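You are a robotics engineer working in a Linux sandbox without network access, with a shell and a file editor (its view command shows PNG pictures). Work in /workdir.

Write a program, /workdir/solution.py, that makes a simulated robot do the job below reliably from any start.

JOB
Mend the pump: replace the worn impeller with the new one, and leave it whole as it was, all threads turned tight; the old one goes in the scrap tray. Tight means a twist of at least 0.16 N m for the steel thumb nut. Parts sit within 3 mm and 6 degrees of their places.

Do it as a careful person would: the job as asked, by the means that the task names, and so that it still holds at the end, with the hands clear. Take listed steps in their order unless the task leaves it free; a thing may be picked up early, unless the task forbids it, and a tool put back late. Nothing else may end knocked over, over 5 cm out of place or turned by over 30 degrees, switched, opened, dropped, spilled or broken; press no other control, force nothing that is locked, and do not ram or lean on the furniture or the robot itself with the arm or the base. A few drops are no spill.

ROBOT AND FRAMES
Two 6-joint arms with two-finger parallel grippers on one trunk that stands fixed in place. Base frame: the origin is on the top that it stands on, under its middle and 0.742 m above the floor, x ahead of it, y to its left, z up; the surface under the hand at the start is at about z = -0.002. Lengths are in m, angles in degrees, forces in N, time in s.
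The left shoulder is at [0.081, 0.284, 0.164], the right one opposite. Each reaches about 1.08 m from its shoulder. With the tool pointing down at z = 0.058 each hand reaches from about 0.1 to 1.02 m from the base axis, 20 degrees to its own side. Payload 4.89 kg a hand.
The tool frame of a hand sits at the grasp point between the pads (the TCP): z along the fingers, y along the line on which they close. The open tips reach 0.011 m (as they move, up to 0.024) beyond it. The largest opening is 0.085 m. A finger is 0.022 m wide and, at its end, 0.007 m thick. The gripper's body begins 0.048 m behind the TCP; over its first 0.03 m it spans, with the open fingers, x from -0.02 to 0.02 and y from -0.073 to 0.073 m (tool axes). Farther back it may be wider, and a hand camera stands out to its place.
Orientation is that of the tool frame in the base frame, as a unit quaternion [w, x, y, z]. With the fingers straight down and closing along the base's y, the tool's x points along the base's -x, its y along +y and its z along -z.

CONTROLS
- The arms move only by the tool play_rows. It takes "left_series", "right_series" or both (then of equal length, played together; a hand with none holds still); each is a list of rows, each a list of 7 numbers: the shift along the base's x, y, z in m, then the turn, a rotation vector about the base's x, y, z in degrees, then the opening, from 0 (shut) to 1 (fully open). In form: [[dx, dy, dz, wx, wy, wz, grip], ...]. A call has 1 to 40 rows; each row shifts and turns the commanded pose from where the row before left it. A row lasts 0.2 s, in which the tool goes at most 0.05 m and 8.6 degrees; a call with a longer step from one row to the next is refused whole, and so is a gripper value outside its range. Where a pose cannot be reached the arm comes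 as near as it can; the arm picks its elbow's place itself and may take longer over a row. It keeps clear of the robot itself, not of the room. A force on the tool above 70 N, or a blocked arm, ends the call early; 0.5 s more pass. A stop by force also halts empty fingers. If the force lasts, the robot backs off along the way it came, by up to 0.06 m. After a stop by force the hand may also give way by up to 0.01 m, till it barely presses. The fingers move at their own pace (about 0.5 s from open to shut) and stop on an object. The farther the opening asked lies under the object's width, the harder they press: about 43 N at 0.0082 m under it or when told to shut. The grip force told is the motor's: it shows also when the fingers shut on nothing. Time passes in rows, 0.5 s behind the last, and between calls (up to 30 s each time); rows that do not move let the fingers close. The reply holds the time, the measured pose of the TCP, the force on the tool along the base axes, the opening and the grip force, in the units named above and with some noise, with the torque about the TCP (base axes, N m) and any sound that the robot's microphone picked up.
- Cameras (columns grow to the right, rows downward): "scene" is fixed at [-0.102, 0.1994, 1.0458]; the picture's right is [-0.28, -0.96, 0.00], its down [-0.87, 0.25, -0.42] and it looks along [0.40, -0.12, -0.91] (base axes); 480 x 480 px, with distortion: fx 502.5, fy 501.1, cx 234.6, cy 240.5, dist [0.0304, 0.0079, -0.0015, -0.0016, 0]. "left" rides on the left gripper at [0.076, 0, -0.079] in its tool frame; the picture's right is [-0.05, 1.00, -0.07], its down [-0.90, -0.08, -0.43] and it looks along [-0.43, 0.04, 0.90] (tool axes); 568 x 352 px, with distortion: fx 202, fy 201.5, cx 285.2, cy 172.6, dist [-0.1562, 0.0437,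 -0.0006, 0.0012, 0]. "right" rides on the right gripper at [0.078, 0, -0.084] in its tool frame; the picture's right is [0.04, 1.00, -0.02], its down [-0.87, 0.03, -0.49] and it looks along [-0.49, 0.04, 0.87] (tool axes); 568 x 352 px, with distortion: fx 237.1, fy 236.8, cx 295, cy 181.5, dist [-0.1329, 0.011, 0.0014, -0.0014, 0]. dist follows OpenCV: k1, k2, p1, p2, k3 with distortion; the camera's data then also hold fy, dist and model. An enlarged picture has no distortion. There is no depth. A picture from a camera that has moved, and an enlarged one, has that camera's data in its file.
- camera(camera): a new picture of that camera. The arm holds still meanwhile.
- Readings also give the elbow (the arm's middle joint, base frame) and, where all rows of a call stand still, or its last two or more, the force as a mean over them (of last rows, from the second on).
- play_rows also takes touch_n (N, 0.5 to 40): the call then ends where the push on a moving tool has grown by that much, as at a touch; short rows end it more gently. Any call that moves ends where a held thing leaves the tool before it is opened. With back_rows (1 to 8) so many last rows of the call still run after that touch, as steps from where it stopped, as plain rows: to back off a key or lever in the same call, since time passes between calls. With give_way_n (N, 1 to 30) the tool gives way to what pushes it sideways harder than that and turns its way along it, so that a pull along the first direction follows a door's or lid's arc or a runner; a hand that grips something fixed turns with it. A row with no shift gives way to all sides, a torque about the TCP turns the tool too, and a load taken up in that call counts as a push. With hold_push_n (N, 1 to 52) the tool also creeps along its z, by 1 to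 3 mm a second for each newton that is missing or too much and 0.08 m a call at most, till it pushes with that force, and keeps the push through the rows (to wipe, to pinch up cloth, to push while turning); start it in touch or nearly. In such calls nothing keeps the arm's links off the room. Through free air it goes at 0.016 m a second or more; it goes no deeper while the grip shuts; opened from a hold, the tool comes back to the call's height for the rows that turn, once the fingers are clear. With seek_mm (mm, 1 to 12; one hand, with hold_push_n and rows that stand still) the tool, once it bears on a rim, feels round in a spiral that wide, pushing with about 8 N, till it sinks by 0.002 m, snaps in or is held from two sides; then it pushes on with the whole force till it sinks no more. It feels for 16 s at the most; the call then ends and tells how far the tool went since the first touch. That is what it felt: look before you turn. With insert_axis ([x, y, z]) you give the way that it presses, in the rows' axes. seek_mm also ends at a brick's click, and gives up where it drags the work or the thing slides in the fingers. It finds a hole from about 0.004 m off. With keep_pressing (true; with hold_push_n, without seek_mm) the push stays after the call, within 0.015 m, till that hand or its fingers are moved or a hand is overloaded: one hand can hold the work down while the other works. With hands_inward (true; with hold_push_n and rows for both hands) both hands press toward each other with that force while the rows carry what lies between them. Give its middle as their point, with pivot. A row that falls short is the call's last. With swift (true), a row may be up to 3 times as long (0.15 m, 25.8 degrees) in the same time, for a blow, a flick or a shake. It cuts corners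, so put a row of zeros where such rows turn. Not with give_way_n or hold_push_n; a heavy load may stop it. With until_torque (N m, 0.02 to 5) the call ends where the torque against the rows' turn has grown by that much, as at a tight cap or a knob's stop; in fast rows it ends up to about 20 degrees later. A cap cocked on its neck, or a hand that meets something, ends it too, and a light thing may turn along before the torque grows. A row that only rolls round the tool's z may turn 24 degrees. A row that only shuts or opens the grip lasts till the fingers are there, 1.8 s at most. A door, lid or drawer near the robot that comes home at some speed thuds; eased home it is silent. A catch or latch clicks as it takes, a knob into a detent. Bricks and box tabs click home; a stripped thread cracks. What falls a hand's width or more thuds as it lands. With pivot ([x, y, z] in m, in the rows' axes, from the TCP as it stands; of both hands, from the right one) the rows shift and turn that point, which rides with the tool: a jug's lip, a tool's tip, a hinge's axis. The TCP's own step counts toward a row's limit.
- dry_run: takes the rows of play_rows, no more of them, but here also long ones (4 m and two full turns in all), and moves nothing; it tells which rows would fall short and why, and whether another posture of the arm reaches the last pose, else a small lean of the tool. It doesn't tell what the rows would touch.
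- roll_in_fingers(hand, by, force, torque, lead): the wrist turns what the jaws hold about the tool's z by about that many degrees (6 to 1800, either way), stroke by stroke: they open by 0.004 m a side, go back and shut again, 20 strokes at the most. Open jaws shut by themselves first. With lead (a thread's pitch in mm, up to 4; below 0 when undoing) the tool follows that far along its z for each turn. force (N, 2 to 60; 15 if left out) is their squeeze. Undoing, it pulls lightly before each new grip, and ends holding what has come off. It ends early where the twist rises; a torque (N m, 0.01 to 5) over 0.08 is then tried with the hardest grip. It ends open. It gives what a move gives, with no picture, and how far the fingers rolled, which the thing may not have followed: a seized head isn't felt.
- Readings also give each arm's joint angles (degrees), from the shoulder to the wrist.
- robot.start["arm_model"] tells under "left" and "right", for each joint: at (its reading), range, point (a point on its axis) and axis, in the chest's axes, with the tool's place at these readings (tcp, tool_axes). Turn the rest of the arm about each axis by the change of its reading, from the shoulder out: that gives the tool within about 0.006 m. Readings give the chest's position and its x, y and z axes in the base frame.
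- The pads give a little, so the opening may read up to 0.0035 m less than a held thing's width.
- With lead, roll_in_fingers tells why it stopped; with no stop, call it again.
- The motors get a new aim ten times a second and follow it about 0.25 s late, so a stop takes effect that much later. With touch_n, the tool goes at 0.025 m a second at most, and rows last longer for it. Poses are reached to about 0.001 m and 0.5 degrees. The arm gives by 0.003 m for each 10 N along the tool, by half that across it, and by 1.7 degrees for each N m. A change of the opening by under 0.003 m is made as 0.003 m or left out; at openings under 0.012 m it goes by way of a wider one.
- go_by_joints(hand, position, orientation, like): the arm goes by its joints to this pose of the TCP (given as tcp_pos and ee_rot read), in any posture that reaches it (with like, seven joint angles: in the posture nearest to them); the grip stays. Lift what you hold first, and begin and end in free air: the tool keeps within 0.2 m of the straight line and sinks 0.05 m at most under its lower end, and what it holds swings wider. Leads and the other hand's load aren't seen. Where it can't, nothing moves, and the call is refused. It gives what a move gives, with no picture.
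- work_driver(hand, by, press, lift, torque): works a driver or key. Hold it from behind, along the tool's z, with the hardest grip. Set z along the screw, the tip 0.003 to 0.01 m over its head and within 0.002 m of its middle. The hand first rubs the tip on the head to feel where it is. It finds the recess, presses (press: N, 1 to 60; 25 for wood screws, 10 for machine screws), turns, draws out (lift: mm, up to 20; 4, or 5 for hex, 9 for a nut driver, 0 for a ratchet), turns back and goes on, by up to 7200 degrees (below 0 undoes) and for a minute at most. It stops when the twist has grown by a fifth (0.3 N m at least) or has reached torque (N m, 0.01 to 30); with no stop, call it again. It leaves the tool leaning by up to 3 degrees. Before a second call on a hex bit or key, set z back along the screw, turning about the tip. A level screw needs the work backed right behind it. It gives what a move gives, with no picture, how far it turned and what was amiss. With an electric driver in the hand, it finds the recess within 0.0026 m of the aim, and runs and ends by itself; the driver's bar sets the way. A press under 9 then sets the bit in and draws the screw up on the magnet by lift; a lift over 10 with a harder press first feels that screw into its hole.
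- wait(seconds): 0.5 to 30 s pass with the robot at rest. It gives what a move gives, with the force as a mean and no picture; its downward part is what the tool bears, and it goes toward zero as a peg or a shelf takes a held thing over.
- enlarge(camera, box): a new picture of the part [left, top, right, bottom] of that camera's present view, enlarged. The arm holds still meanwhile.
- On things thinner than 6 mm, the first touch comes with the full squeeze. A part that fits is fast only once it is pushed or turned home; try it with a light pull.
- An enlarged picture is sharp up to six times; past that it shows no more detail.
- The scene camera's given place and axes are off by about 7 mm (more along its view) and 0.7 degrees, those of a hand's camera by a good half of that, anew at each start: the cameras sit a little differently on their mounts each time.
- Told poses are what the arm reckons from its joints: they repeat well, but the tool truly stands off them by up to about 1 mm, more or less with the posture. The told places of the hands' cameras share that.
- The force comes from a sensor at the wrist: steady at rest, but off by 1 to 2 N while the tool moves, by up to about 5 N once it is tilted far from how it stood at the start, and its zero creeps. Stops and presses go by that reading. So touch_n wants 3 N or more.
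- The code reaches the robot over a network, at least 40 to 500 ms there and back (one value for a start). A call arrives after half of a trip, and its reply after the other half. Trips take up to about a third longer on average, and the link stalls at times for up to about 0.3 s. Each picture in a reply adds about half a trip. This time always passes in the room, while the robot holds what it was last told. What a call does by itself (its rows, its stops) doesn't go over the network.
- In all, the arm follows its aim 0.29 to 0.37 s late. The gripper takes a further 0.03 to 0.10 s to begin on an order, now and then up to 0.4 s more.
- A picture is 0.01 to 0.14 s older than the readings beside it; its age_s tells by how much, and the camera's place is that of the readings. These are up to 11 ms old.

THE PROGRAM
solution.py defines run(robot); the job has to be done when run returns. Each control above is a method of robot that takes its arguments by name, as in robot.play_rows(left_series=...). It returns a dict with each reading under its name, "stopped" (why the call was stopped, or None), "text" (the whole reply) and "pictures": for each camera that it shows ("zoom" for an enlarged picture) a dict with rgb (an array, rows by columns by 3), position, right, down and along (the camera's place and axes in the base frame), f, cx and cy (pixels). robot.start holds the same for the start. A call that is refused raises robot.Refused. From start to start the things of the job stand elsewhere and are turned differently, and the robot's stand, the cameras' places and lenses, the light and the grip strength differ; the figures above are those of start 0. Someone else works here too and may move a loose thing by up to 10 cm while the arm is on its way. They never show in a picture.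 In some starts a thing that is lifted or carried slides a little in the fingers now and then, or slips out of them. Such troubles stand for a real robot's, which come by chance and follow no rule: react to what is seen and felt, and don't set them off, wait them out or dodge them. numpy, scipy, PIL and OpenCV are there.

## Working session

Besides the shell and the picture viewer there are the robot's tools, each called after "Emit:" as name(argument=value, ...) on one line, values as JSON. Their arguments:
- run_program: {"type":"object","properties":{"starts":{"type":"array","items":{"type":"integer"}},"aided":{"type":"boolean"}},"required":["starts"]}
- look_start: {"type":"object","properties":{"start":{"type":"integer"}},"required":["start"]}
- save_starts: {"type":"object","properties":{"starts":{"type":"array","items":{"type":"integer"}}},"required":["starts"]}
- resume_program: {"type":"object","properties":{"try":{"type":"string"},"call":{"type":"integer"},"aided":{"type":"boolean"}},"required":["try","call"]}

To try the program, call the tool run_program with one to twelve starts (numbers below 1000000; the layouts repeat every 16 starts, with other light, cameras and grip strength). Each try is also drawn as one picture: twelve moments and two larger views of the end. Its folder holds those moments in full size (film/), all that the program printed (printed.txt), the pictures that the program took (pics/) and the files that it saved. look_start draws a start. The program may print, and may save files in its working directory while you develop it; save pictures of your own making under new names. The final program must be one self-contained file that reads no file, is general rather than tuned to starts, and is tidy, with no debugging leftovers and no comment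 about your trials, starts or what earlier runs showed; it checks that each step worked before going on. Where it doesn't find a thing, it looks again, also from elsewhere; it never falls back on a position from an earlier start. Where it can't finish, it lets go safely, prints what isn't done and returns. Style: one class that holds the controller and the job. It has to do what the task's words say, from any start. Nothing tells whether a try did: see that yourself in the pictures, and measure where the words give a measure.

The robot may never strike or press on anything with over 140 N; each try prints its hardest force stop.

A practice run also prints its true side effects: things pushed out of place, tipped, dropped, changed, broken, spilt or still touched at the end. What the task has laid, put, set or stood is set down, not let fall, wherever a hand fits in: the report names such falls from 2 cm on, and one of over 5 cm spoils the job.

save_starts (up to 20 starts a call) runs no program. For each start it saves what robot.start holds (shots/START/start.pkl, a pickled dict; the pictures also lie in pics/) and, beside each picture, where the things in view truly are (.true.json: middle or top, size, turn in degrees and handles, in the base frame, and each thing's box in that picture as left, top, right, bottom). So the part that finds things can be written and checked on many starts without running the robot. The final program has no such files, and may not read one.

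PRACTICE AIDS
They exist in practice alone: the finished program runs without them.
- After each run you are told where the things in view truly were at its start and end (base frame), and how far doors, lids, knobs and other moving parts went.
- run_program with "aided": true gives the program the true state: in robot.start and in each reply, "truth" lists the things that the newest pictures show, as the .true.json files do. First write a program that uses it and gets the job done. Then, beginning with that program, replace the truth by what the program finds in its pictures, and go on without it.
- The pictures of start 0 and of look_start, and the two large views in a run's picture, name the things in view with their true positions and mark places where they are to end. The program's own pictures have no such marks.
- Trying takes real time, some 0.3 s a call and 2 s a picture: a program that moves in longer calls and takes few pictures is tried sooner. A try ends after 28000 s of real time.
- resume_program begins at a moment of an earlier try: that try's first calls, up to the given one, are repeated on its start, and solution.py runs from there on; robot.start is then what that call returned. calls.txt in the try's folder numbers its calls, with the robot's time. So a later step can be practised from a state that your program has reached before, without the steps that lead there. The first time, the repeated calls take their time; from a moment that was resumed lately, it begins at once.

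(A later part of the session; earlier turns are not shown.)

```bash
cd /workdir; wc -l my/sol.py; sed -n 1,420p my/sol.py
```

```text
1582 my/sol.py
"""Mends the drain pump: strips it, swaps the impeller and builds it up again.

A pose is [x, y, z, yaw, lean x, lean y]: the TCP in m, the bearing of the tool's x axis (the
camera's side) and a level rotation vector that leans the tool out of the vertical, in degrees.
The sizes of the pump's parts are nominal, and are scaled by the measured circle of its studs.
"""
from contextlib import suppress
from functools import lru_cache
from itertools import islice
from types import SimpleNamespace

import cv2
import numpy as np
from scipy import ndimage, optimize
from scipy.spatial.transform import Rotation

UP = np.array([0.0, 0.0, 1.0])
SIDE = {"left": 1, "right": -1}
OTHER = {"left": "right", "right": "left"}
WIDEST = 0.085
FINGER_GAP = 0.005
ELBOW_OVERHANG = 0.08
FARTHEST_AHEAD = 0.6
TRUNK_FOOT = 0.055
NODS = (0, 10, -10, 20, -20, 35, -35)
MOST_NOD = 55
GIVE_PER_N = np.array([0.00012, 0.00012, 0.00027])

STUD_CIRCLE = 0.055
STUD_TOP = 0.1275
SHAFT_TOP = 0.099
FLANGE_TOP = 0.072
EAR_DEPTH = 0.0298
EAR_THICKNESS = 0.005
EAR_HOLE = [(0.0033, 0, 0)]
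VANE_DEPTH = 0.002
THREAD_PITCH_MM = 0.8
THREAD_LENGTH = 0.0043
TIGHT_NM = 0.24
PRESS_N = 49
SEAT_SLACK = 0.0026
TRAY_HALF = np.array([0.065, 0.055])
TRAY_RIM = 0.03
TRAY_FLOOR = 0.004

# width: where it is gripped; depth: of the fingertips under its top; seat: its top over the bench when
# fitted; flats: angle between two ways to grip it; rings: edges of its top face as (radius, side on
# which the face ends, number of knurls); body: cylinders as (radius, from, to), measured down from its
# top; circles: its other round edges as (radius, distance from its top); likeness: the least score of
# its outline at which it counts as found.
SHAPES = {
    "nut": dict(radius=0.012, height=0.0138, width=0.0228, depth=0.0105, seat=0.1283, flats=20,
                rings=[(0.00405, -1, 0), (0.011, 1, 18)], body=[(0.0115, 0, 0.0095), (0.0067, 0.0095, 0.0136)],
                circles=[(0.0033, 0), (0.0034, 0.0136)], likeness=0.31),
    "housing": dict(radius=0.068, height=0.074, width=0.0306, depth=0.024, seat=0.1435, flats=120,
                    rings=[(0.012, 0, 0)], body=[(0.0153, 0, EAR_DEPTH), (0.033, EAR_DEPTH, 0.036)],
                    circles=[(0.012, 0)], likeness=0.22),
    "cap": dict(radius=0.008, height=0.0138, width=0.0155, depth=0.0105, seat=0.1045, flats=30,
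                rings=[(0.0077, 1, 0)], body=[(0.0079, 0.0019, 0.0138)],
                circles=[(0.0079, 0.0058), (0.0036, 0.0138)], likeness=0.3),
    "impeller": dict(radius=0.0225, height=0.016, width=0.0442, depth=0.0122, seat=0.0905, flats=60,
                     rings=[(0.0033, 0, 0), (0.00675, 0, 0)], body=[(0.00675, 0, 0.014), (0.0225, 0.014, 0.016)],
                     circles=[(0.0033, 0), (0.0037, 0.016)], likeness=0.35),
}

CELL = 0.003
CELLS = np.stack(np.meshgrid(np.arange(-0.15, 0.7, CELL), np.arange(-0.66, 0.66, CELL), indexing="ij"), -1)

# Where the camera stands and what it looks at in a survey; y counts toward the hand's own side.
SURVEY = [((0.34, 0.33), (0.30, 0.48)), ((0.30, 0.27), (0.22, 0.25)), ((0.17, 0.17), (0.20, 0.15)),
          ((0.32, 0.10), (0.25, 0.02)), ((0.17, 0.00), (0.20, -0.08)), ((0.32, -0.05), (0.25, -0.16)),
          ((0.20, -0.07), (0.22, -0.32)), ((0.30, -0.12), (0.30, -0.46))]


# ---------------------------------------------------------------- geometry

def bearing(angle):
    """Level unit vectors at the given angles."""
    angle = np.radians(angle)
    return np.stack([np.cos(angle), np.sin(angle), 0 * angle], -1)


def angle_of(vector):
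    return np.degrees(np.arctan2(vector[1], vector[0]))


def wrap(angle, period=360):
    return (angle + period / 2) % period - period / 2


def apart(a, b):
    """Level distance between points."""
    return np.linalg.norm(np.asarray(a)[..., :2] - np.asarray(b)[..., :2], axis=-1)


def unit(vector):
    return vector / np.linalg.norm(vector)


def frame_along(way):
    """Three axes, as rows, of which the last points the given way."""
    first = unit(np.cross(way, [0.61, 0.79, 0.05]))
    return np.array([first, np.cross(unit(way), first), unit(way)])


def pose_at(point, yaw, nod=0.0):
    """A pose whose fingers swing toward the camera's side by nod."""
    return np.array([*point, yaw, *(nod * bearing(yaw - 90)[:2])], float)


def shifted(pose, shift):
    return pose + np.r_[shift, 0, 0, 0]


def at_height(place, z):
    return np.r_[place[:2], z, place[3:]]


def axes_of(pose):
    upright = np.column_stack([bearing(pose[3]), bearing(pose[3] - 90), -UP])
    return Rotation.from_rotvec([pose[4], pose[5], 0], degrees=True).as_matrix() @ upright


def tip_reach(opening):
    """How far the fingertips stand beyond the TCP."""
    return np.sqrt(0.057 ** 2 - (opening / 2 - 0.0062) ** 2) - 0.033


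def arm_joints(pose, base, side):
    """The three joints of the wrist and the elbow, when the tool of the arm that stands at base has a pose."""
    upper_arm, forearm, wrist_link, sideways = 0.425, 0.392, 0.1, 0.133
    shoulder, along = at_height(base, 0.164), axes_of(pose)[:, 2]
    last = pose[:3] - 0.242 * along
    level = np.sqrt(max(apart(last, shoulder) ** 2 - sideways ** 2, 1e-6))
    ahead = bearing(angle_of(last - shoulder) + side * angle_of([level, sideways]))
    leftward = np.cross(UP, ahead)
    middle = last + wrist_link * unit(np.cross(leftward, along))
    first = middle + side * 0.127 * leftward
    span = np.linalg.norm(first - shoulder)
    bend = np.arccos(np.clip((upper_arm ** 2 + span ** 2 - forearm ** 2) / (2 * upper_arm * span), -1, 1))
    lift = np.arctan2((first - shoulder) @ UP, (first - shoulder) @ ahead) + bend
    return np.array([last, middle, first, shoulder + upper_arm * (np.cos(lift) * ahead + np.sin(lift) * UP)])


@lru_cache(maxsize=None)
def hand_points(opening):
    """Points on the underside of the gripper and its camera, in the tool's frame."""
    inner, tip = opening / 2, tip_reach(opening)
    knuckle = 0.065 + 0.1 * opening
    # x from, x to, |y| from, |y| to, z
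    slabs = [(-0.011, 0.011, inner, inner + 0.008, tip), (-0.011, 0.011, inner, inner + 0.014, tip - 0.006),
             (-0.014, 0.014, inner, inner + 0.02, tip - 0.037), (-0.014, 0.014, inner, inner + 0.035, tip - 0.042),
             (-0.02, 0.02, 0, inner + 0.014, tip - 0.056), (-0.02, 0.02, 0, 0.043, -0.048),
             (-0.009, 0.009, 0.03, (inner + 0.035 + knuckle) / 2, tip - 0.047), (-0.009, 0.009, 0.04, knuckle, -0.04),
             (-0.055, -0.029, 0, 0.019, -0.084), (0.062, 0.108, 0, 0.025, -0.074), (0.03, 0.062, 0, 0.012, -0.1),
             (-0.038, 0.038, 0, 0.014, -0.1), (-0.028, 0.028, 0, 0.028, -0.1)]
    return np.array([(x, side * y, z) for x0, x1, y0, y1, z in slabs for side in (-1, 1)
                     for x in np.linspace(x0, x1, 2 + int((x1 - x0) / 0.008))
                     for y in np.linspace(y0, y1, 2 + int((y1 - y0) / 0.008))])


def arm_points(joints):
    """Points on the underside of the wrist and the forearm."""
    ring = bearing(np.arange(0, 360, 45.0))
    bowl = 0.06 * np.vstack([ring, 0.7 * (ring - UP), -UP])
    return (np.linspace(joints[:-1], joints[1:], 4, endpoint=False).reshape(-1, 1, 3) + bowl).reshape(-1, 3)


def cells_at(z):
    return np.dstack([CELLS, np.full(CELLS.shape[:2], z)])


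def read_map(chart, points):
    index = np.round((np.asarray(points)[..., :2] - CELLS[0, 0]) / CELL).astype(int)
    index = np.clip(index, 0, np.array(chart.shape) - 1)
    return chart[index[..., 0], index[..., 1]]


def disc(radius):
    return cv2.getStructuringElement(cv2.MORPH_ELLIPSE, (2 * int(round(radius)) + 1,) * 2)


def outside_tray(points, centre, yaw):
    """How far points lie outside the tray's outline; below zero inside it."""
    offset = np.asarray(points)[..., :2] - centre[:2]
    return (np.abs(offset @ bearing(np.array([yaw, yaw + 90]))[:, :2].T) - TRAY_HALF).max(-1)


def meeting_point(rays):
    """The point nearest to rays given as (eye, point on the ray)."""
    left, right = np.zeros((3, 3)), np.zeros(3)
    for eye, point in rays:
        way = point - eye
        across = (np.eye(3) - np.outer(way, way) / (way @ way)) / (way @ way)
        left, right = left + across, right + across @ eye
    return np.linalg.solve(left, right)


# ---------------------------------------------------------------- pictures

def camera_axes(picture):
    return np.column_stack([picture["right"], picture["down"], picture["along"]])


def seen_from(picture, position, axes):
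    return dict(picture, position=position, right=axes[:, 0], down=axes[:, 1], along=axes[:, 2])


def in_frame(picture, origin, axes):
    """The picture with its camera's place given in another frame."""
    return seen_from(picture, axes.T @ (picture["position"] - origin), axes.T @ camera_axes(picture))


def remounted(picture, error):
    """The picture with its camera shifted and turned, in its own axes, by a mounting error."""
    axes = camera_axes(picture)
    return seen_from(picture, picture["position"] + axes @ error[:3],
                     axes @ Rotation.from_rotvec(error[3:]).as_matrix())


def project(picture, points):
    """Pixels of points; those that the lens cannot show land far outside the picture."""
    local = (np.asarray(points, float) - picture["position"]) @ camera_axes(picture)
    depth = np.maximum(local[..., 2], 1e-6)
    x, y = local[..., 0] / depth, local[..., 1] / depth
    k1, k2, p1, p2, k3 = picture.get("dist", np.zeros(5))
    r2 = np.minimum(x * x + y * y, 1.7)
    gain = 1 + r2 * (k1 + r2 * (k2 + r2 * k3))
    x, y = np.clip(x, -9, 9), np.clip(y, -9, 9)
    u = x * gain + 2 * p1 * x * y + p2 * (r2 + 2 * x * x)
    v = y * gain + 2 * p2 * x * y + p1 * (r2 + 2 * y * y)
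    return np.stack([picture["cx"] + picture["f"] * u, picture["cy"] + picture.get("fy", picture["f"]) * v], -1)


def sample(image, picture, points, border=cv2.BORDER_CONSTANT):
    pixels = project(picture, points).astype(np.float32)
    return cv2.remap(np.float32(image), pixels[..., 0], pixels[..., 1], cv2.INTER_LINEAR, borderMode=border)


def in_view(picture, points, margin=0):
    pixels = project(picture, points)
    return ((pixels >= margin) & (pixels <= np.array(picture["rgb"].shape[1::-1]) - 1 - margin)).all(-1)


def pixel_size(picture, point):
    return float((point - picture["position"]) @ picture["along"] / picture["f"])


def level_grid(centre, half, step):
    ticks = np.arange(-np.ceil(half / step), np.ceil(half / step) + 1) * step
    x, y = np.meshgrid(ticks, ticks, indexing="ij")
    return np.dstack([x, y, 0 * x]) + centre


def correlate(image, kernel):
    return cv2.filter2D(np.float32(image), -1, np.float32(kernel), borderType=cv2.BORDER_CONSTANT)


def log_colours(picture):
    return np.log(cv2.GaussianBlur(np.float32(picture["rgb"]), (0, 0), 1.2) + 6)


def tones(picture, blur):
    return cv2.GaussianBlur(np.sqrt(np.float32(picture["rgb"]) + 8), (0, 0), blur)


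def redness(picture):
    colours = log_colours(picture)
    return np.clip(1.5 * (colours[..., 0] - colours[..., 1] - 0.3), 0, 1)


def bench_masks(pictures):
    """For each picture, the pixels that show the bare green bench."""
    green = np.float32([-0.7, 1, -0.3])
    middle = level_grid([0.24, 0, 0], 0.45, 0.008)[40:-40]
    tints = []
    for picture in pictures:
        colours = log_colours(picture)
        probes = sample(colours, picture, middle)[in_view(picture, middle)]
        order = np.argsort(probes @ green)
        tints.append(colours - np.median(probes[order[int(0.6 * len(order)):]], 0))
    greys = np.concatenate([tint[tint[..., 1] > -0.3] @ green for tint in tints])
    grey = np.median(np.append(greys[(greys < -0.11) & (greys > -0.4)], -0.2))
    masks = []
    for tint in tints:
        paleness = tint @ green / grey
        possible = (tint[..., 1] > -1.3) & (tint[..., 1] - tint[..., 2] > -0.25)
        smooth = ndimage.gaussian_gradient_magnitude(tint[..., 1], 1) < 0.025
        sure = ndimage.binary_opening(possible & (paleness < 0.45), iterations=2)
        likely = ndimage.binary_opening(possible & smooth & (paleness < 0.7), iterations=2)
        masks.append(ndimage.binary_propagation(sure, mask=sure | likely))
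    return masks


def find_tray(pictures, z):
    """Score, middle and yaw of the red tray whose rim is at height z."""
    cells = cells_at(z)
    count = sum(in_view(picture, cells) for picture in pictures)
    red = sum(sample(redness(picture), picture, cells) for picture in pictures) / np.maximum(count, 1)
    patch = level_grid(np.zeros(3), 0.11, CELL)
    best = (-1.0, None, 0)
    for yaw in range(0, 180, 5):
        outside = outside_tray(patch, np.zeros(2), yaw)
        inner, outer = (outside < 0) & (outside > -0.025), (outside > 0) & (outside < 0.015)
        score = correlate(red, inner / inner.sum() - outer / outer.sum())
        at = np.unravel_index(score.argmax(), score.shape)
        if score[at] > best[0]:
            best = (score[at], cells[at], yaw)
    return best


def edge_field(picture, centre, half, step):
    """Edges on a level patch, as complex numbers of at most unit size at twice the gradient's angle."""
    grid = level_grid(centre, half, step)
    image = tones(picture, max(0.7, 0.6 * step / pixel_size(picture, centre)))
    patch = sample(image, picture, grid, cv2.BORDER_REPLICATE)
    doubled = (((cv2.Scharr(patch, -1, 0, 1) + 1j * cv2.Scharr(patch, -1, 1, 0)) / 32) ** 2).mean(2)
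    return grid, doubled / (np.abs(doubled) + 0.15 ** 2)


def ring_score(field, radius):
    """For each place of an edge field, how much of a circle is seen around it."""
    ticks = np.arange(-int(radius + 4), int(radius + 4) + 1.0)
    offset = ticks[:, None] + 1j * ticks
    weight = np.exp(-0.5 * ((np.abs(offset) - radius) / 0.8) ** 2)
    kernel = weight / weight.sum() * np.exp(2j * np.angle(offset))
    return correlate(field.real, kernel.real) + correlate(field.imag, kernel.imag)


def rings_score(field, radii):
    scores = [ring_score(field, radius) for radius in radii]
    return (np.mean(scores, 0) + np.min(scores, 0)) / 2


def find_face(picture, guess, rings, scale, reach, spread=0.04):
    """Finds a level face with the given rings within reach of a guess, at the height of the guess."""
    radii = scale * np.array([ring[0] for ring in rings])
    step = max(min(radii.min() / 14, 0.0003), 0.8 * pixel_size(picture, guess))
    grid, field = edge_field(picture, guess, reach + 1.3 * radii.max(), step)
    best = (-1.0, guess, 1.0)
    for size in 1 + np.linspace(-spread, spread, 1 + 2 * int(np.ceil(spread * radii.max() / step))):
        score = np.where(apart(grid, guess) <= reach, rings_score(field, radii * size / step), -1)
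        at = np.unravel_index(score.argmax(), score.shape)
        if score[at] > best[0]:
            best = (score[at], grid[at], size)
    centre, fitted, fit = fit_face(picture, best[1], rings, radii * best[2])
    return SimpleNamespace(score=best[0], fit=fit, centre=centre, size=fitted.sum() / radii.sum(),
                           ray=(picture["position"], centre))


def fit_face(picture, centre, rings, radii):
    """Fits rings to the edges near them; gives their middle, their radii and the share that fits."""
    pixel = pixel_size(picture, centre)
    image = tones(picture, 0.7)
    angles = np.arange(0.0, 360.0, 2.0)
    outward = bearing(angles)
    for band in (0.0006 + 1.5 * pixel, 0.0004 + pixel):
        terms, offsets = [], []
        for k, (_, side, knurls) in enumerate(rings):
            along = (side or 1) * np.arange(-band - pixel, band + pixel, pixel / 4)
            points = centre + outward[:, None] * (radii[k] + along)[:, None]
            profile = sample(image, picture, points, cv2.BORDER_REPLICATE)
            slope = ndimage.gaussian_filter1d(profile, 2, axis=1, order=1, mode="nearest")
            slope = 4 * np.sqrt((slope ** 2).mean(2))
            floor = np.maximum(0.1, (0.2 if side else 0.95) * slope[:, 1:-1].max(1, keepdims=True))
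            peak = (slope[:, 1:-1] >= slope[:, :-2]) & (slope[:, 1:-1] > slope[:, 2:]) & (slope[:, 1:-1] > floor)
            term = np.zeros((len(angles), 2 + 3 * len(rings)))
            term[:, :2], term[:, 2 + 3 * k] = outward[:, :2], 1
            if knurls:
                term[:, 3 + 3 * k:5 + 3 * k] = bearing(knurls * angles)[:, :2]
            terms.append(term[peak.any(1)])
            offsets.append(along[1:-1][peak.argmax(1)][peak.any(1)])
        terms, offsets = np.vstack(terms), np.concatenate(offsets)
        weight = np.ones(len(offsets))
        for width in (band, band / 2, 1.5 * pixel, pixel, pixel):
            weighted = terms.T * weight ** 2
            change = np.linalg.solve(weighted @ terms + 0.5 * np.eye(len(weighted)), weighted @ offsets)
            weight = np.clip(1 - ((offsets - terms @ change) / max(width, 0.0002)) ** 2, 0, 1)
        centre, radii = centre + np.r_[change[:2], 0], radii + change[2::3]
    return centre, radii, weight.sum() / len(angles) / len(rings)


def read_field(field, offsets):
    """Values of a square patch at offsets from its middle, in cells."""
    index = np.moveaxis(offsets[..., :2], -1, 0) + (len(field) - 1) / 2
    return ndimage.map_coordinates(field, index, order=1)


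def find_vanes(picture, top, scale):
    """Score and bearing of the six vanes of an impeller."""
    step = max(0.0002, 0.8 * pixel_size(picture, top))
    _, field = edge_field(picture, top - UP * VANE_DEPTH * scale, 0.025 * scale, step)
    angles = np.arange(0.0, 360.0, 0.5)
    spokes = bearing(angles) * np.linspace(0.009, 0.021, 25)[:, None, None]
    flanks = [read_field(field, (spokes + side * 0.001 * bearing(angles + 90)) * scale / step) for side in (-1, 1)]
    score = -(np.mean(flanks, (0, 1)) * np.exp(-2j * np.radians(angles))).real.reshape(6, -1).mean(0)
    return score.max(), angles[score.argmax()]


def find_ears(picture, top, scale):
    """Score of the three holes of a loose housing, and the bearing of the one opposite its outlet."""
    step = max(0.0003, 0.8 * pixel_size(picture, top))
    _, field = edge_field(picture, top - UP * EAR_DEPTH * scale, 0.063 * scale, step)
    holes = ndimage.maximum_filter(ring_score(field, EAR_HOLE[0][0] * scale / step), int(0.003 / step) | 1)
    angles = np.arange(0.0, 360.0, 0.25)
    score = read_field(holes, bearing(angles) * STUD_CIRCLE * scale / step).reshape(3, -1).mean(0)
    score = ndimage.gaussian_filter1d(score, 4, mode="wrap")
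    return score.max(), ear_opposite_outlet(picture, top, scale, angles[score.argmax()])


def ear_opposite_outlet(picture, top, scale, ear):
    colours = log_colours(picture)
    deck = top + scale * (0.025 * bearing(np.arange(0, 360, 10.0)) - UP * EAR_DEPTH)
    plastic = np.median(sample(colours, picture, deck[None])[0], 0)
    ears = ear + np.array([0, 120, 240])
    pipes = top - scale * (bearing(ears)[:, None] * np.linspace(0.046, 0.058, 12)[:, None] + UP * 0.043)
    unlike = np.median(sample(colours, picture, pipes), 1) - plastic
    return wrap(ears[(np.abs(unlike[:, 1]) + 4 * np.abs(unlike[:, 0] - unlike[:, 1])).argmin()])
```

```bash
cd /workdir; sed -n 420,900p my/sol.py
```

```text
def find_nuts(picture, guess):
    """Score and rough places of three nuts that stand evenly round a middle near the guess."""
    step = max(0.0005, 0.8 * pixel_size(picture, guess))
    grid, field = edge_field(picture, guess, 0.1, step)
    middles = level_grid(np.zeros(3), 0.021, 0.0015).reshape(-1, 1, 1, 3)
    spokes = STUD_CIRCLE * bearing(np.arange(0, 360, 1.5).reshape(3, -1))
    best = (-1.0, None)
    for size in np.arange(0.82, 1.25, 0.025):
        nuts = rings_score(field, [ring[0] * size / step for ring in SHAPES["nut"]["rings"]])
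        places = middles + spokes * size
        score = read_field(ndimage.maximum_filter(nuts, 3), places / step).mean(1)
        middle, turn = np.unravel_index(score.argmax(), score.shape)
        if score.max() > best[0]:
            best = (score.max(), guess + places[middle, :, turn])
    return best


def outline(part, axis):
    """The edges that show of a part seen along z: their offsets from its middle, and weights for an edge field."""
    across = unit(np.cross(axis, UP) + 1e-9)
    frame = np.array([across, np.cross(axis, across), axis])
    circles = np.vstack([part.circles, part.body[:, :2], part.body[:, ::2]])
    spokes = bearing(np.arange(0, 360, 9.0))
    sides = spokes[::5 if part.kind == "nut" else 20]
    flanks = np.array([(x * radius, y * radius, -start - share * (end - start), (end - start) / part.height)
                       for radius, start, end in part.body for x, y, _ in sides for share in np.arange(1, 8) / 8])
    points = np.vstack([*(circles[:, :1, None] * spokes - circles[:, 1:, None] * UP), flanks[:, :3]])
    tangents = np.vstack([np.tile(np.cross(UP, spokes), (len(circles), 1)), flanks[:, 3:] * UP]) @ frame @ [1, 1j, 0]
    x, y, z = points.T[..., None] - frame[:, 2, None, None] * np.geomspace(0.0005, 2 * part.radius, 24)
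    hidden = np.any([(x * x + y * y < (radius - 0.0002) ** 2) & (-z > start) & (-z < end)
                     for radius, start, end in part.body], (0, 2))
    weights = (-tangents.conj() ** 2 / (np.abs(tangents) + 1e-9))[~hidden]
    offsets = (points[~hidden] + UP * part.height / 2) @ frame
    return offsets[:, :2], weights / np.sqrt(np.abs(weights).sum() * 20 * len(circles))


def colour_share(picture, part, middle):
    """How much of a part's middle has a colour that it may have: not the tray's red, and orange for the cap."""
    patch = level_grid(middle, 0.55 * part.span, part.span / 12)
    red, green, blue = np.log(sample(picture["rgb"], picture, patch) + 6).T
    return np.mean((red + blue < 2 * green + 0.35) & (red > blue + 0.7 if part.kind == "cap" else red < blue + 1.4))


def find_lying(pictures, part, places):
    """Score, middle and axis of a part that lies anyhow, with its middle near one of the places."""
    centre = places.mean(0)
    half = np.linalg.norm(places - centre, axis=1).max() + 1.6 * part.span
    coarse, fine = min(part.span / 14, 0.001), min(part.span / 25, 0.0005)
    margin = int(np.hypot(part.span, part.height / 2) / coarse) + 2

    def sharp_edges(picture, step):
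        grid, field = edge_field(picture, 0 * UP, half, step)
        return (field - 0.8 * ndimage.gaussian_filter(field, 3.5)) * in_view(picture, grid)

    def rough_scores(view, axis):
        offsets, weights = outline(part, view.frame @ axis)
        kernel = np.zeros((2 * margin + 1,) * 2, complex)
        np.add.at(kernel, tuple(np.round(offsets.T / coarse).astype(int) + margin), weights)
        chart = correlate(view.coarse.real, kernel.real) - correlate(view.coarse.imag, kernel.imag)
        return read_field(cv2.dilate(chart, disc(1)), view.places)

    def score(view, x):
        middle = view.frame @ x[:3] * part.span
        offsets, weights = outline(part, view.frame @ unit(x[3:]))
        return (read_field(view.fine, (middle[:2] + offsets) / (1 + middle[2] / view.distance) / fine) @ weights).real

    def refined(x, effort):
        fit = optimize.minimize(lambda x: -np.mean([score(view, x) for view in views]), x, method="Nelder-Mead",
                                options=dict(initial_simplex=x + 0.1 * np.eye(7, 6), maxfev=effort))
        middle = centre + fit.x[:3] * part.span
        allowed = np.linalg.norm(places - middle, axis=1).min() < 0.004
        colour = np.median([colour_share(picture, part, middle) for picture in pictures])
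        return SimpleNamespace(x=fit.x, score=-fit.fun * allowed * colour, middle=middle, axis=unit(fit.x[3:]))

    views = []
    for picture in pictures:
        frame = frame_along(centre - picture["position"])
        facing, local = in_frame(picture, centre, frame.T), (places - centre) @ frame.T
        distance = -facing["position"][2]
        views.append(SimpleNamespace(frame=frame, distance=distance, fine=sharp_edges(facing, fine),
                                     coarse=ndimage.gaussian_filter(sharp_edges(facing, coarse), 0.7),
                                     places=local / (1 + local[:, 2:] / distance) / coarse))
    rise = np.linspace(-1, 1, 300)[:, None]
    axes = bearing(137.508 * np.arange(300)) * np.sqrt(1 - rise ** 2) + UP * rise
    scores = (sum(rough_scores(view, axis) for view in views) for axis in axes)
    merits, spots = map(np.array, zip(*((row.max(), (places[row.argmax()] - centre) / part.span) for row in scores)))
    fits = [refined(np.r_[spots[way], axes[way]], 70) for way in (0, -1)]
    for _ in range(8):
        way = merits.argmax()
        merits[np.abs(axes @ axes[way]) > 0.9] = -1
        fits += [refined(np.r_[spots[way], sign * axes[way]], 70) for sign in (1, -1)]
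    fits.sort(key=lambda fit: fit.score)
    return max((refined(fit.x, 200) for fit in fits[-3:]), key=lambda fit: fit.score)


def fit_mount(sightings, places):
    """The camera's mounting error and the places that best explain (index, picture, point) sightings."""
    index = np.array([sighting[0] for sighting in sightings])
    eyes = np.array([picture["position"] for _, picture, _ in sightings])
    axes = np.array([camera_axes(picture) for _, picture, _ in sightings])
    local = np.array([sighting[2] for sighting in sightings])

    def misfit(x):
        ways = np.einsum("nij,nj->ni", axes, Rotation.from_rotvec(x[3:6]).apply(local))
        offsets = x[6:].reshape(-1, 3)[index] - eyes - axes @ x[:3]
        misses = (ways * offsets[:, 2:] / ways[:, 2:] - offsets)[:, :2]
        return np.r_[misses.ravel() / 1e-4, x[:3] / 0.005, x[3:6] / 0.01, (x[6:] - places.ravel()) / 0.03]

    result = optimize.least_squares(misfit, np.r_[np.zeros(6), places.ravel()], loss="soft_l1", x_scale=1e-3)
    return result.x[:6], result.x[6:].reshape(-1, 3), np.median(np.abs(result.fun[:2 * len(index)])) * 1e-4


class PumpRepair:
    """The controller and the job.

    A LookupError means that a thing is not where it was thought to be, so that the step can be
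    tried anew; a RuntimeError ends the job.
    """

    def __init__(self, robot):
        self.robot = robot
        self.readings = dict(robot.start)
        self.hand = "left"
        self.aim = {hand: self.pose(hand) for hand in SIDE}
        self.jaws = {hand: WIDEST for hand in SIDE}
        self.base = {hand: np.array(robot.start["arm_model"][hand]["point"][0]) for hand in SIDE}
        self.lens = {hand: in_frame(robot.start["pictures"][hand], self.aim[hand][:3], axes_of(self.aim[hand]))
                     for hand in SIDE}
        self.mount_error = {hand: np.zeros(6) for hand in SIDE}
        self.bench_end = {hand: abs(self.base[hand][1]) + 0.07 for hand in SIDE}
        self.missed = {hand: [] for hand in SIDE}
        self.idle_force = np.zeros(3)
        self.views = []
        self.terrain = np.full(CELLS.shape[:2], 0.3, np.float32)
        self.bare = self.once_bare = np.zeros(CELLS.shape[:2], bool)
        self.bench, self.scale = 0.0, 1.0
        self.axis, self.studs, self.pump_yaw, self.tray = None, None, 0.0, None
        self.measured = {}
        self.parts = []
        self.fumbled = []
        self.held = self.in_way = None
        self.snapped = False

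    # ------------------------------------------------------------ moving

    def call(self, control, **arguments):
        reply = getattr(self.robot, control)(**arguments)
        self.readings.update(reply)
        self.snapped |= "snap" in str(reply.get("heard"))
        return reply

    def pose(self, hand=None):
        hand = hand or self.hand
        axes = Rotation.from_quat(np.roll(self.readings[hand + "_ee_rot"], -1)).as_matrix()
        lean = Rotation.align_vectors([axes[:, 2]], [-UP])[0]
        joints = self.readings[hand + "_joint angles"]
        wound = 180 + SIDE[hand] * (joints[6] - joints[0])
        yaw = wound + wrap(angle_of(lean.inv().apply(axes[:, 0])) - wound)
        return np.r_[self.readings[hand + "_tcp_pos"], yaw, lean.as_rotvec(degrees=True)[:2]]

    def opening(self):
        return self.readings[self.hand + "_opening"]

    def force(self):
        return np.array(self.readings[self.hand + "_force"]) - self.idle_force

    def outward(self, turn):
        """The yaw that has the camera turned by so much from the trunk toward the hand's own side."""
        return 180.0 - SIDE[self.hand] * turn

    def rows(self, path):
        grip = float(np.clip(self.jaws[self.hand] / WIDEST, 0, 1))
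        return [[*(b - a)[:3].tolist(),
                 *Rotation.from_matrix(axes_of(b) @ axes_of(a).T).as_rotvec(degrees=True).tolist(), grip]
                for a, b in zip(path, path[1:])]

    def path(self, poses, step, turn):
        path = [self.aim[self.hand]]
        for pose in poses:
            change = pose - path[-1]
            count = max(1, np.linalg.norm(change[:3]) / step, (abs(change[3]) + np.linalg.norm(change[4:])) / turn)
            path += list(np.linspace(path[-1], pose, int(np.ceil(count)) + 1)[1:])
        return path

    def play(self, *poses, step=0.045, still=0, **options):
        """Plays a path through the poses; gives the reason if it was stopped."""
        path = self.path(poses, step, 8.3)
        rows = self.rows(path + path[-1:] * still)
        for first in range(0, len(rows), 40):
            stopped = self.call("play_rows", **{self.hand + "_series": rows[first:first + 40]}, **options)["stopped"]
            if stopped:
                break
        self.aim[self.hand] = self.pose() if stopped else path[-1]
        if "hold_push_n" in options:
            self.aim[self.hand] = shifted(self.pose(), -self.force() * GIVE_PER_N)
        self.check_hold(stopped)
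        return stopped

    def check_hold(self, stopped):
        part = self.held
        if part and ("left the tool" in (stopped or "") or self.opening() < part.pinch - 0.004):
            self.held, part.place = None, "lost"
            part.top = self.pose()[:3]
            raise LookupError(f"the {part.name} slipped out of the fingers")

    def move(self, *poses, step=0.045, still=0, slack=1):
        """Goes through free air, and makes sure that it arrives."""
        for _ in range(4):
            stopped = self.play(*poses, step=step, still=still)
            if stopped and "left the tool" not in stopped:
                break
            error = (self.pose() - poses[-1]) / slack
            if np.linalg.norm(error[:3]) < 0.0018 and np.linalg.norm(error[3:]) < 1.2:
                return
            self.aim[self.hand], poses = self.pose(), poses[-1:]
        self.missed[self.hand].append(poses[-1])
        raise LookupError(f"the arm does not get where it has to ({stopped or 'out of reach'})")

    def settle(self, pose, within=0.0007, step=0.01):
        """Goes to a pose and works the joints' slack out of its level position and its turn."""
        self.move(pose, step=step)
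        for slack in np.linspace(1, 1.8, 12):
            error = pose - self.pose()
            if np.linalg.norm(error[:2]) < slack * within and np.abs(error[3:]).max() < slack * 0.4:
                break
            self.play(self.aim[self.hand] + error * [0.6, 0.6, 0, 0.6, 0.5, 0.5])
        self.play(still=3)
        self.idle_force = np.array(self.readings[self.hand + "_force"])

    def grip(self, opening):
        self.jaws[self.hand] = opening
        self.play(still=2)

    def lower(self, z, touch, step=0.001):
        """Sinks toward a height till the push has grown by touch; tells whether it did."""
        if not self.play(at_height(self.aim[self.hand], z), step=step, touch_n=touch) and self.pose()[2] < z + 0.0025:
            return False
        self.aim[self.hand] = self.pose()
        return True

    def feed(self, z, push):
        """Pushes down step by step, giving way sideways, till a height or a force is reached."""
        for _ in range(30):
            force = self.force()
            if force[2] > push or self.pose()[2] < z:
                break
            sideways = 0.0001 * (force[:2] - np.clip(force[:2], -1.5, 1.5))
            self.play(shifted(self.aim[self.hand], [*sideways, -min(0.0002 * push, 0.003)]), still=2)
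        self.relax()

    def relax(self):
        """Gives way to what pushes the tool."""
        for _ in range(4):
            self.play(still=3)
            if np.linalg.norm(self.force()) < 3:
                break
            self.play(shifted(self.aim[self.hand], self.force() * GIVE_PER_N), step=0.003)
        self.aim[self.hand] = self.pose()

    def overreach(self, pose):
        """How far the elbow and the hand go beyond what is sure to be clear of the walls round the bench."""
        side = SIDE[self.hand]
        joints = arm_joints(pose, self.base[self.hand], side)
        ahead = max(joints[:, 0].max() + 0.06, pose[0] + (hand_points(WIDEST) @ axes_of(pose)[0]).max())
        return np.array([side * joints[-1, 1] - self.bench_end[self.hand] - ELBOW_OVERHANG, ahead - FARTHEST_AHEAD])

    def can_follow(self, poses):
        """Whether the arm can follow the poses and keep off the walls."""
        path = self.path(poses, 0.15, 45)
        path = path[:-1:len(path) // 38 + 1] + path[-1:]
        beyond = np.array([self.overreach(pose) for pose in path])
        if (beyond > np.maximum(beyond[0], 0) + 0.003).any():
            return False
        try:
            return "fall short" not in self.robot.dry_run(**{self.hand + "_series": self.rows(path)})["text"]
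        except self.robot.Refused:
            return False

    def stand_back(self):
        """Takes the hand up and over to its own side."""
        self.aim[self.hand] = self.pose()
        self.travel(pose_at([0.36, SIDE[self.hand] * 0.26, 0.6], 180), slack=10)

    def change_hand(self):
        """Goes on with the other hand, and with the pump's place as that hand has measured it."""
        self.stand_back()
        self.hand = OTHER[self.hand]
        if self.studs is not None:
            studs = self.measured[self.hand]
            self.bench += (studs - self.studs)[:, 2].mean()
            self.studs, self.axis = studs, studs.mean(0)

    def hand_over(self, reason):
        """Breaks the step off, so that the other hand can try it."""
        if self.held:
            self.put_aside(shared=True)
        if OTHER[self.hand] in self.measured:
            self.change_hand()
        raise LookupError(reason)

    # ------------------------------------------------------------ what is in the way

    def height(self, nominal):
        return self.bench + nominal * self.scale

    def obstacles(self, margin, skip=None):
        """Heights of the bench and of everything on it, widened by a margin."""
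        heights = np.maximum(self.terrain, np.float32(self.bench))

        def add(mask, z):
            heights[mask] = np.maximum(heights[mask], z)

        add(apart(CELLS, [0, 0]) < TRUNK_FOOT, 0.06)
        add((np.abs(CELLS[..., 1]) < 0.026) & (CELLS[..., 0] < 0.072), 0.113)
        if self.axis is not None:
            add(apart(CELLS, self.axis) < 0.065 * self.scale, self.height(FLANGE_TOP))
            for stud in self.studs:
                add(apart(CELLS, stud) < 0.005 * self.scale, self.height(STUD_TOP))
        if self.tray:
            outside = outside_tray(CELLS, *self.tray)
            add(outside < 0, self.bench + TRAY_FLOOR)
            add((outside < 0) & (outside > -0.005), self.bench + TRAY_RIM)
        for part in self.parts:
            if part is not skip and part.place in ("pump", "bench"):
                add(apart(CELLS, part.top) < part.width / 2 + CELL / 2, part.top[2])
                if part.kind == "housing":
                    offsets = ((CELLS - part.top[:2]) @ [1, 1j])[..., None] / self.scale
                    arms = offsets * np.exp(-1j * np.radians(part.yaw + np.array([0, 120, 180, 240])))
                    deck = (np.abs(arms) < 0.034) | (np.abs(arms.imag) < 0.013) & (np.abs(arms.real - 0.034) < 0.034)
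                    add(deck.any(-1), part.top[2] - EAR_DEPTH * self.scale)
        return cv2.dilate(heights, disc(margin / CELL))

    def clearance(self, heights, pose, opening):
        points = np.vstack([pose[:3] + hand_points(round(opening, 3)) @ axes_of(pose).T,
                            arm_points(arm_joints(pose, self.base[self.hand], SIDE[self.hand]))])
        return (points[:, 2] - read_map(heights, points)).min()

    def free_view(self, heights, pose, point):
        ray = np.linspace(point + UP * 0.004, pose[:3] + axes_of(pose) @ self.lens[self.hand]["position"], 60)
        return (read_map(heights, ray) < ray[:, 2]).all()

    def routes(self, goal):
        """Series of poses that lead over everything to the goal: for an empty hand a high one first, then a low one."""
        start, heights = self.aim[self.hand], self.obstacles(0.015)
        path = self.path([at_height(goal, start[2])], 0.02 if self.held else 0.04, 8)
        needs = [pose[2] + 0.012 - self.clearance(heights, pose, max(self.opening(), self.jaws[self.hand]))
                 for pose in path]
        if self.held:
            load = self.held.radius * bearing(np.arange(0, 360, 20.0)) * np.linspace(0, 1, 5)[:, None, None]
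            floors = [max(read_map(heights, pose[:3] + load).max() + 0.018, self.bench + 0.04) for pose in path]
            needs = np.maximum(needs, np.array(floors) + self.held.height + self.held.offset[2])
        needs = np.r_[start[2], np.maximum(ndimage.maximum_filter1d(needs, 3), self.bench + 0.055), goal[2]]
        levels = np.minimum(np.maximum.accumulate(needs), np.maximum.accumulate(needs[::-1])[::-1])
        low = [at_height(pose, z) for pose, z in zip(path, levels[1:])]
        high = low if self.held else [self.raised(pose, min(needs.max(), 0.32)) for pose in low]
        return [low + [goal]] if np.allclose(high, low) else [high + [goal], low + [goal]]

    def raised(self, pose, z):
        """A pose raised toward a height, as far as the elbow keeps off the wall."""
        higher = (at_height(pose, level) for level in np.arange(z, pose[2], -0.02))
        return next((high for high in higher if self.overreach(high)[0] < 0), pose)

    def reaches(self, goal, *further):
        """Whether the arm can travel to the goal, and on through further poses."""
        if any(apart(goal, pose) < 0.01 and np.abs(goal - pose)[3:].max() < 5 for pose in self.missed[self.hand]):
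            return False
        return any(self.can_follow([*route, *further]) for route in reversed(self.routes(goal)))

    def travel(self, goal, **options):
        *higher, lowest = self.routes(goal)
        self.move(*next(filter(self.can_follow, higher), lowest), step=0.03 if self.held else 0.045, **options)

    def view_from(self, pose):
        """Brings the hand to rest at about a pose, if it gets there."""
        reached = self.reaches(pose)
        if reached:
            self.travel(pose, still=3, slack=10)
        return reached

    def workable(self, poses, part, opening, margins):
        """The poses at which the hand fits and which it reaches, those with the widest margin first."""
        tried = set()
        for margin in margins:
            heights = self.obstacles(margin, part)
            for index, pose in enumerate(poses):
                if index not in tried and len(tried) < 80 and self.clearance(heights, pose, opening) > 0.001:
                    tried.add(index)
                    if self.reaches(pose):
                        yield pose

    def first_in_reach(self, poses, part):
        pose = next(filter(self.reaches, poses), None)
        if pose is None:
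            self.hand_over(f"the {part.name}'s place is out of reach")
        return pose

    # ------------------------------------------------------------ looking

    def snap(self, centre, half):
        """An enlarged picture of a level square, as the robot reckons that its camera stands."""
        pose, lens = self.pose(), self.lens[self.hand]
        rim = centre + bearing(np.arange(0, 360, 22.5)) * np.r_[np.broadcast_to(half, 2), 0]
        pixels = project(remounted(lens, self.mount_error[self.hand]), (rim - pose[:3]) @ axes_of(pose))
        size = np.array(lens["rgb"].shape[1::-1])
        low = np.clip(pixels.min(0), 0, size - 56)
        high = np.clip(pixels.max(0), 56, size)
        grow = np.maximum(56 - (high - low), 0) / 2
        box = np.r_[np.maximum(low - grow, 0), np.minimum(high + grow, size)]
        return self.robot.enlarge(camera=self.hand, box=[int(edge) for edge in box])["pictures"]["zoom"]

    def look(self, centre, half):
        return remounted(self.snap(centre, half), self.mount_error[self.hand])

    def eye_pose(self, eye, yaw, nod):
        pose = pose_at(eye, yaw, nod)
        return shifted(pose, -axes_of(pose) @ self.lens[self.hand]["position"])

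    def survey(self, nudge=0.0):
        """Looks over the whole bench, and maps where it is bare."""
        pictures = []
        for (x, y), (target_x, target_y) in SURVEY:
            nod = 13 + np.degrees(np.arctan2(target_y - y, 0.48))
            pose = self.eye_pose([x + nudge, SIDE[self.hand] * y, 0.48], self.outward(90), nod)
            if self.view_from(pose):
                pictures.append(self.snap(np.array([target_x, SIDE[self.hand] * target_y, 0]), (0.32, 0.15)))
        if len(pictures) < 4:
            raise LookupError("the bench cannot be looked over")
        self.views = [(self.hand, *view) for view in zip(pictures, bench_masks(pictures))]
        self.map_bench()

    def pictures(self):
        return [remounted(picture, self.mount_error[hand]) for hand, picture, _ in self.views]

    def empty_at(self, z):
        """Cells through which, at that height, the bare bench was seen."""
        cells = cells_at(z)
        return np.any([sample(view[2], picture, cells) > 0.5 for view, picture in zip(self.views, self.pictures())], 0)

    def map_bench(self):
        """Finds the tray, and takes what else is large for a board that leans away from the robot."""
        score, *tray = find_tray(self.pictures(), self.bench + TRAY_RIM - 0.005)
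        self.tray = tray if score > 0.35 else None
        self.bare = self.empty_at(self.bench)
        if self.axis is not None:
            self.once_bare = self.once_bare | self.bare
        rows = (CELLS[:, 0, 0] > 0.2) & (CELLS[:, 0, 0] < 0.45)
        for hand, side in SIDE.items():
            ends = np.where(self.bare[rows], side * CELLS[rows, :, 1], 0).max(1)
            slope = np.clip(np.polyfit(CELLS[rows, 0, 0], ends, 1)[0], -0.1, 0.1)
            self.bench_end[hand] = max(self.bench_end[hand], np.median(ends - slope * CELLS[rows, 0, 0]))
        unknown = ~self.bare & (CELLS[..., 0] > 0.17)
        if self.axis is not None:
            unknown &= apart(CELLS, self.axis) > 0.09
        if self.tray:
            unknown &= outside_tray(CELLS, *self.tray) > 0.008
        large = cv2.morphologyEx(np.uint8(unknown), cv2.MORPH_OPEN, np.ones((1, 51), np.uint8))
        fringe = (cv2.dilate(large, disc(0.04 / CELL)) > 0) & unknown & ~self.once_bare
        large = ndimage.binary_propagation(large, mask=fringe)
        rise = ndimage.maximum_filter1d(np.cumsum(large, 0), 41, axis=1) * CELL * 1.7
        self.terrain = np.float32(np.where(large, np.minimum(rise, 0.3), -1))

    def vantages(self, point, part):
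        """Moves the camera to one place after another from which it has a free view of a point of a part."""
        heights, eyes = self.obstacles(0.006, part), []
        z = max(point[2] + 0.17, self.height(0.26)) + (part.span if part.place == "lost" else 0)
        for offset, nod in ((0.078, 0), (0.0, 15), (0.14, 0)):
            for yaw in self.outward(60) + np.array([90, -90, 0, 45, -45, 135, -135]):
                eye = at_height(point + offset * bearing(yaw), z)
                pose = self.eye_pose(eye, yaw, nod)
                if (abs(yaw - self.outward(110)) <= 125 and all(apart(eye, other) > 0.07 for other in eyes)
                        and self.free_view(heights, pose, point)
                        and self.clearance(heights, pose, self.opening()) > 0.005 and self.view_from(pose)):
                    eyes.append(eye)
                    yield

    def face_of(self, part, guess, reach):
        """Takes a picture of a part that stands upright; gives its top face, or None."""
        picture = self.look(guess, part.radius + reach)
        face = find_face(picture, guess, part.rings, self.scale, reach)
        face.picture = picture
```

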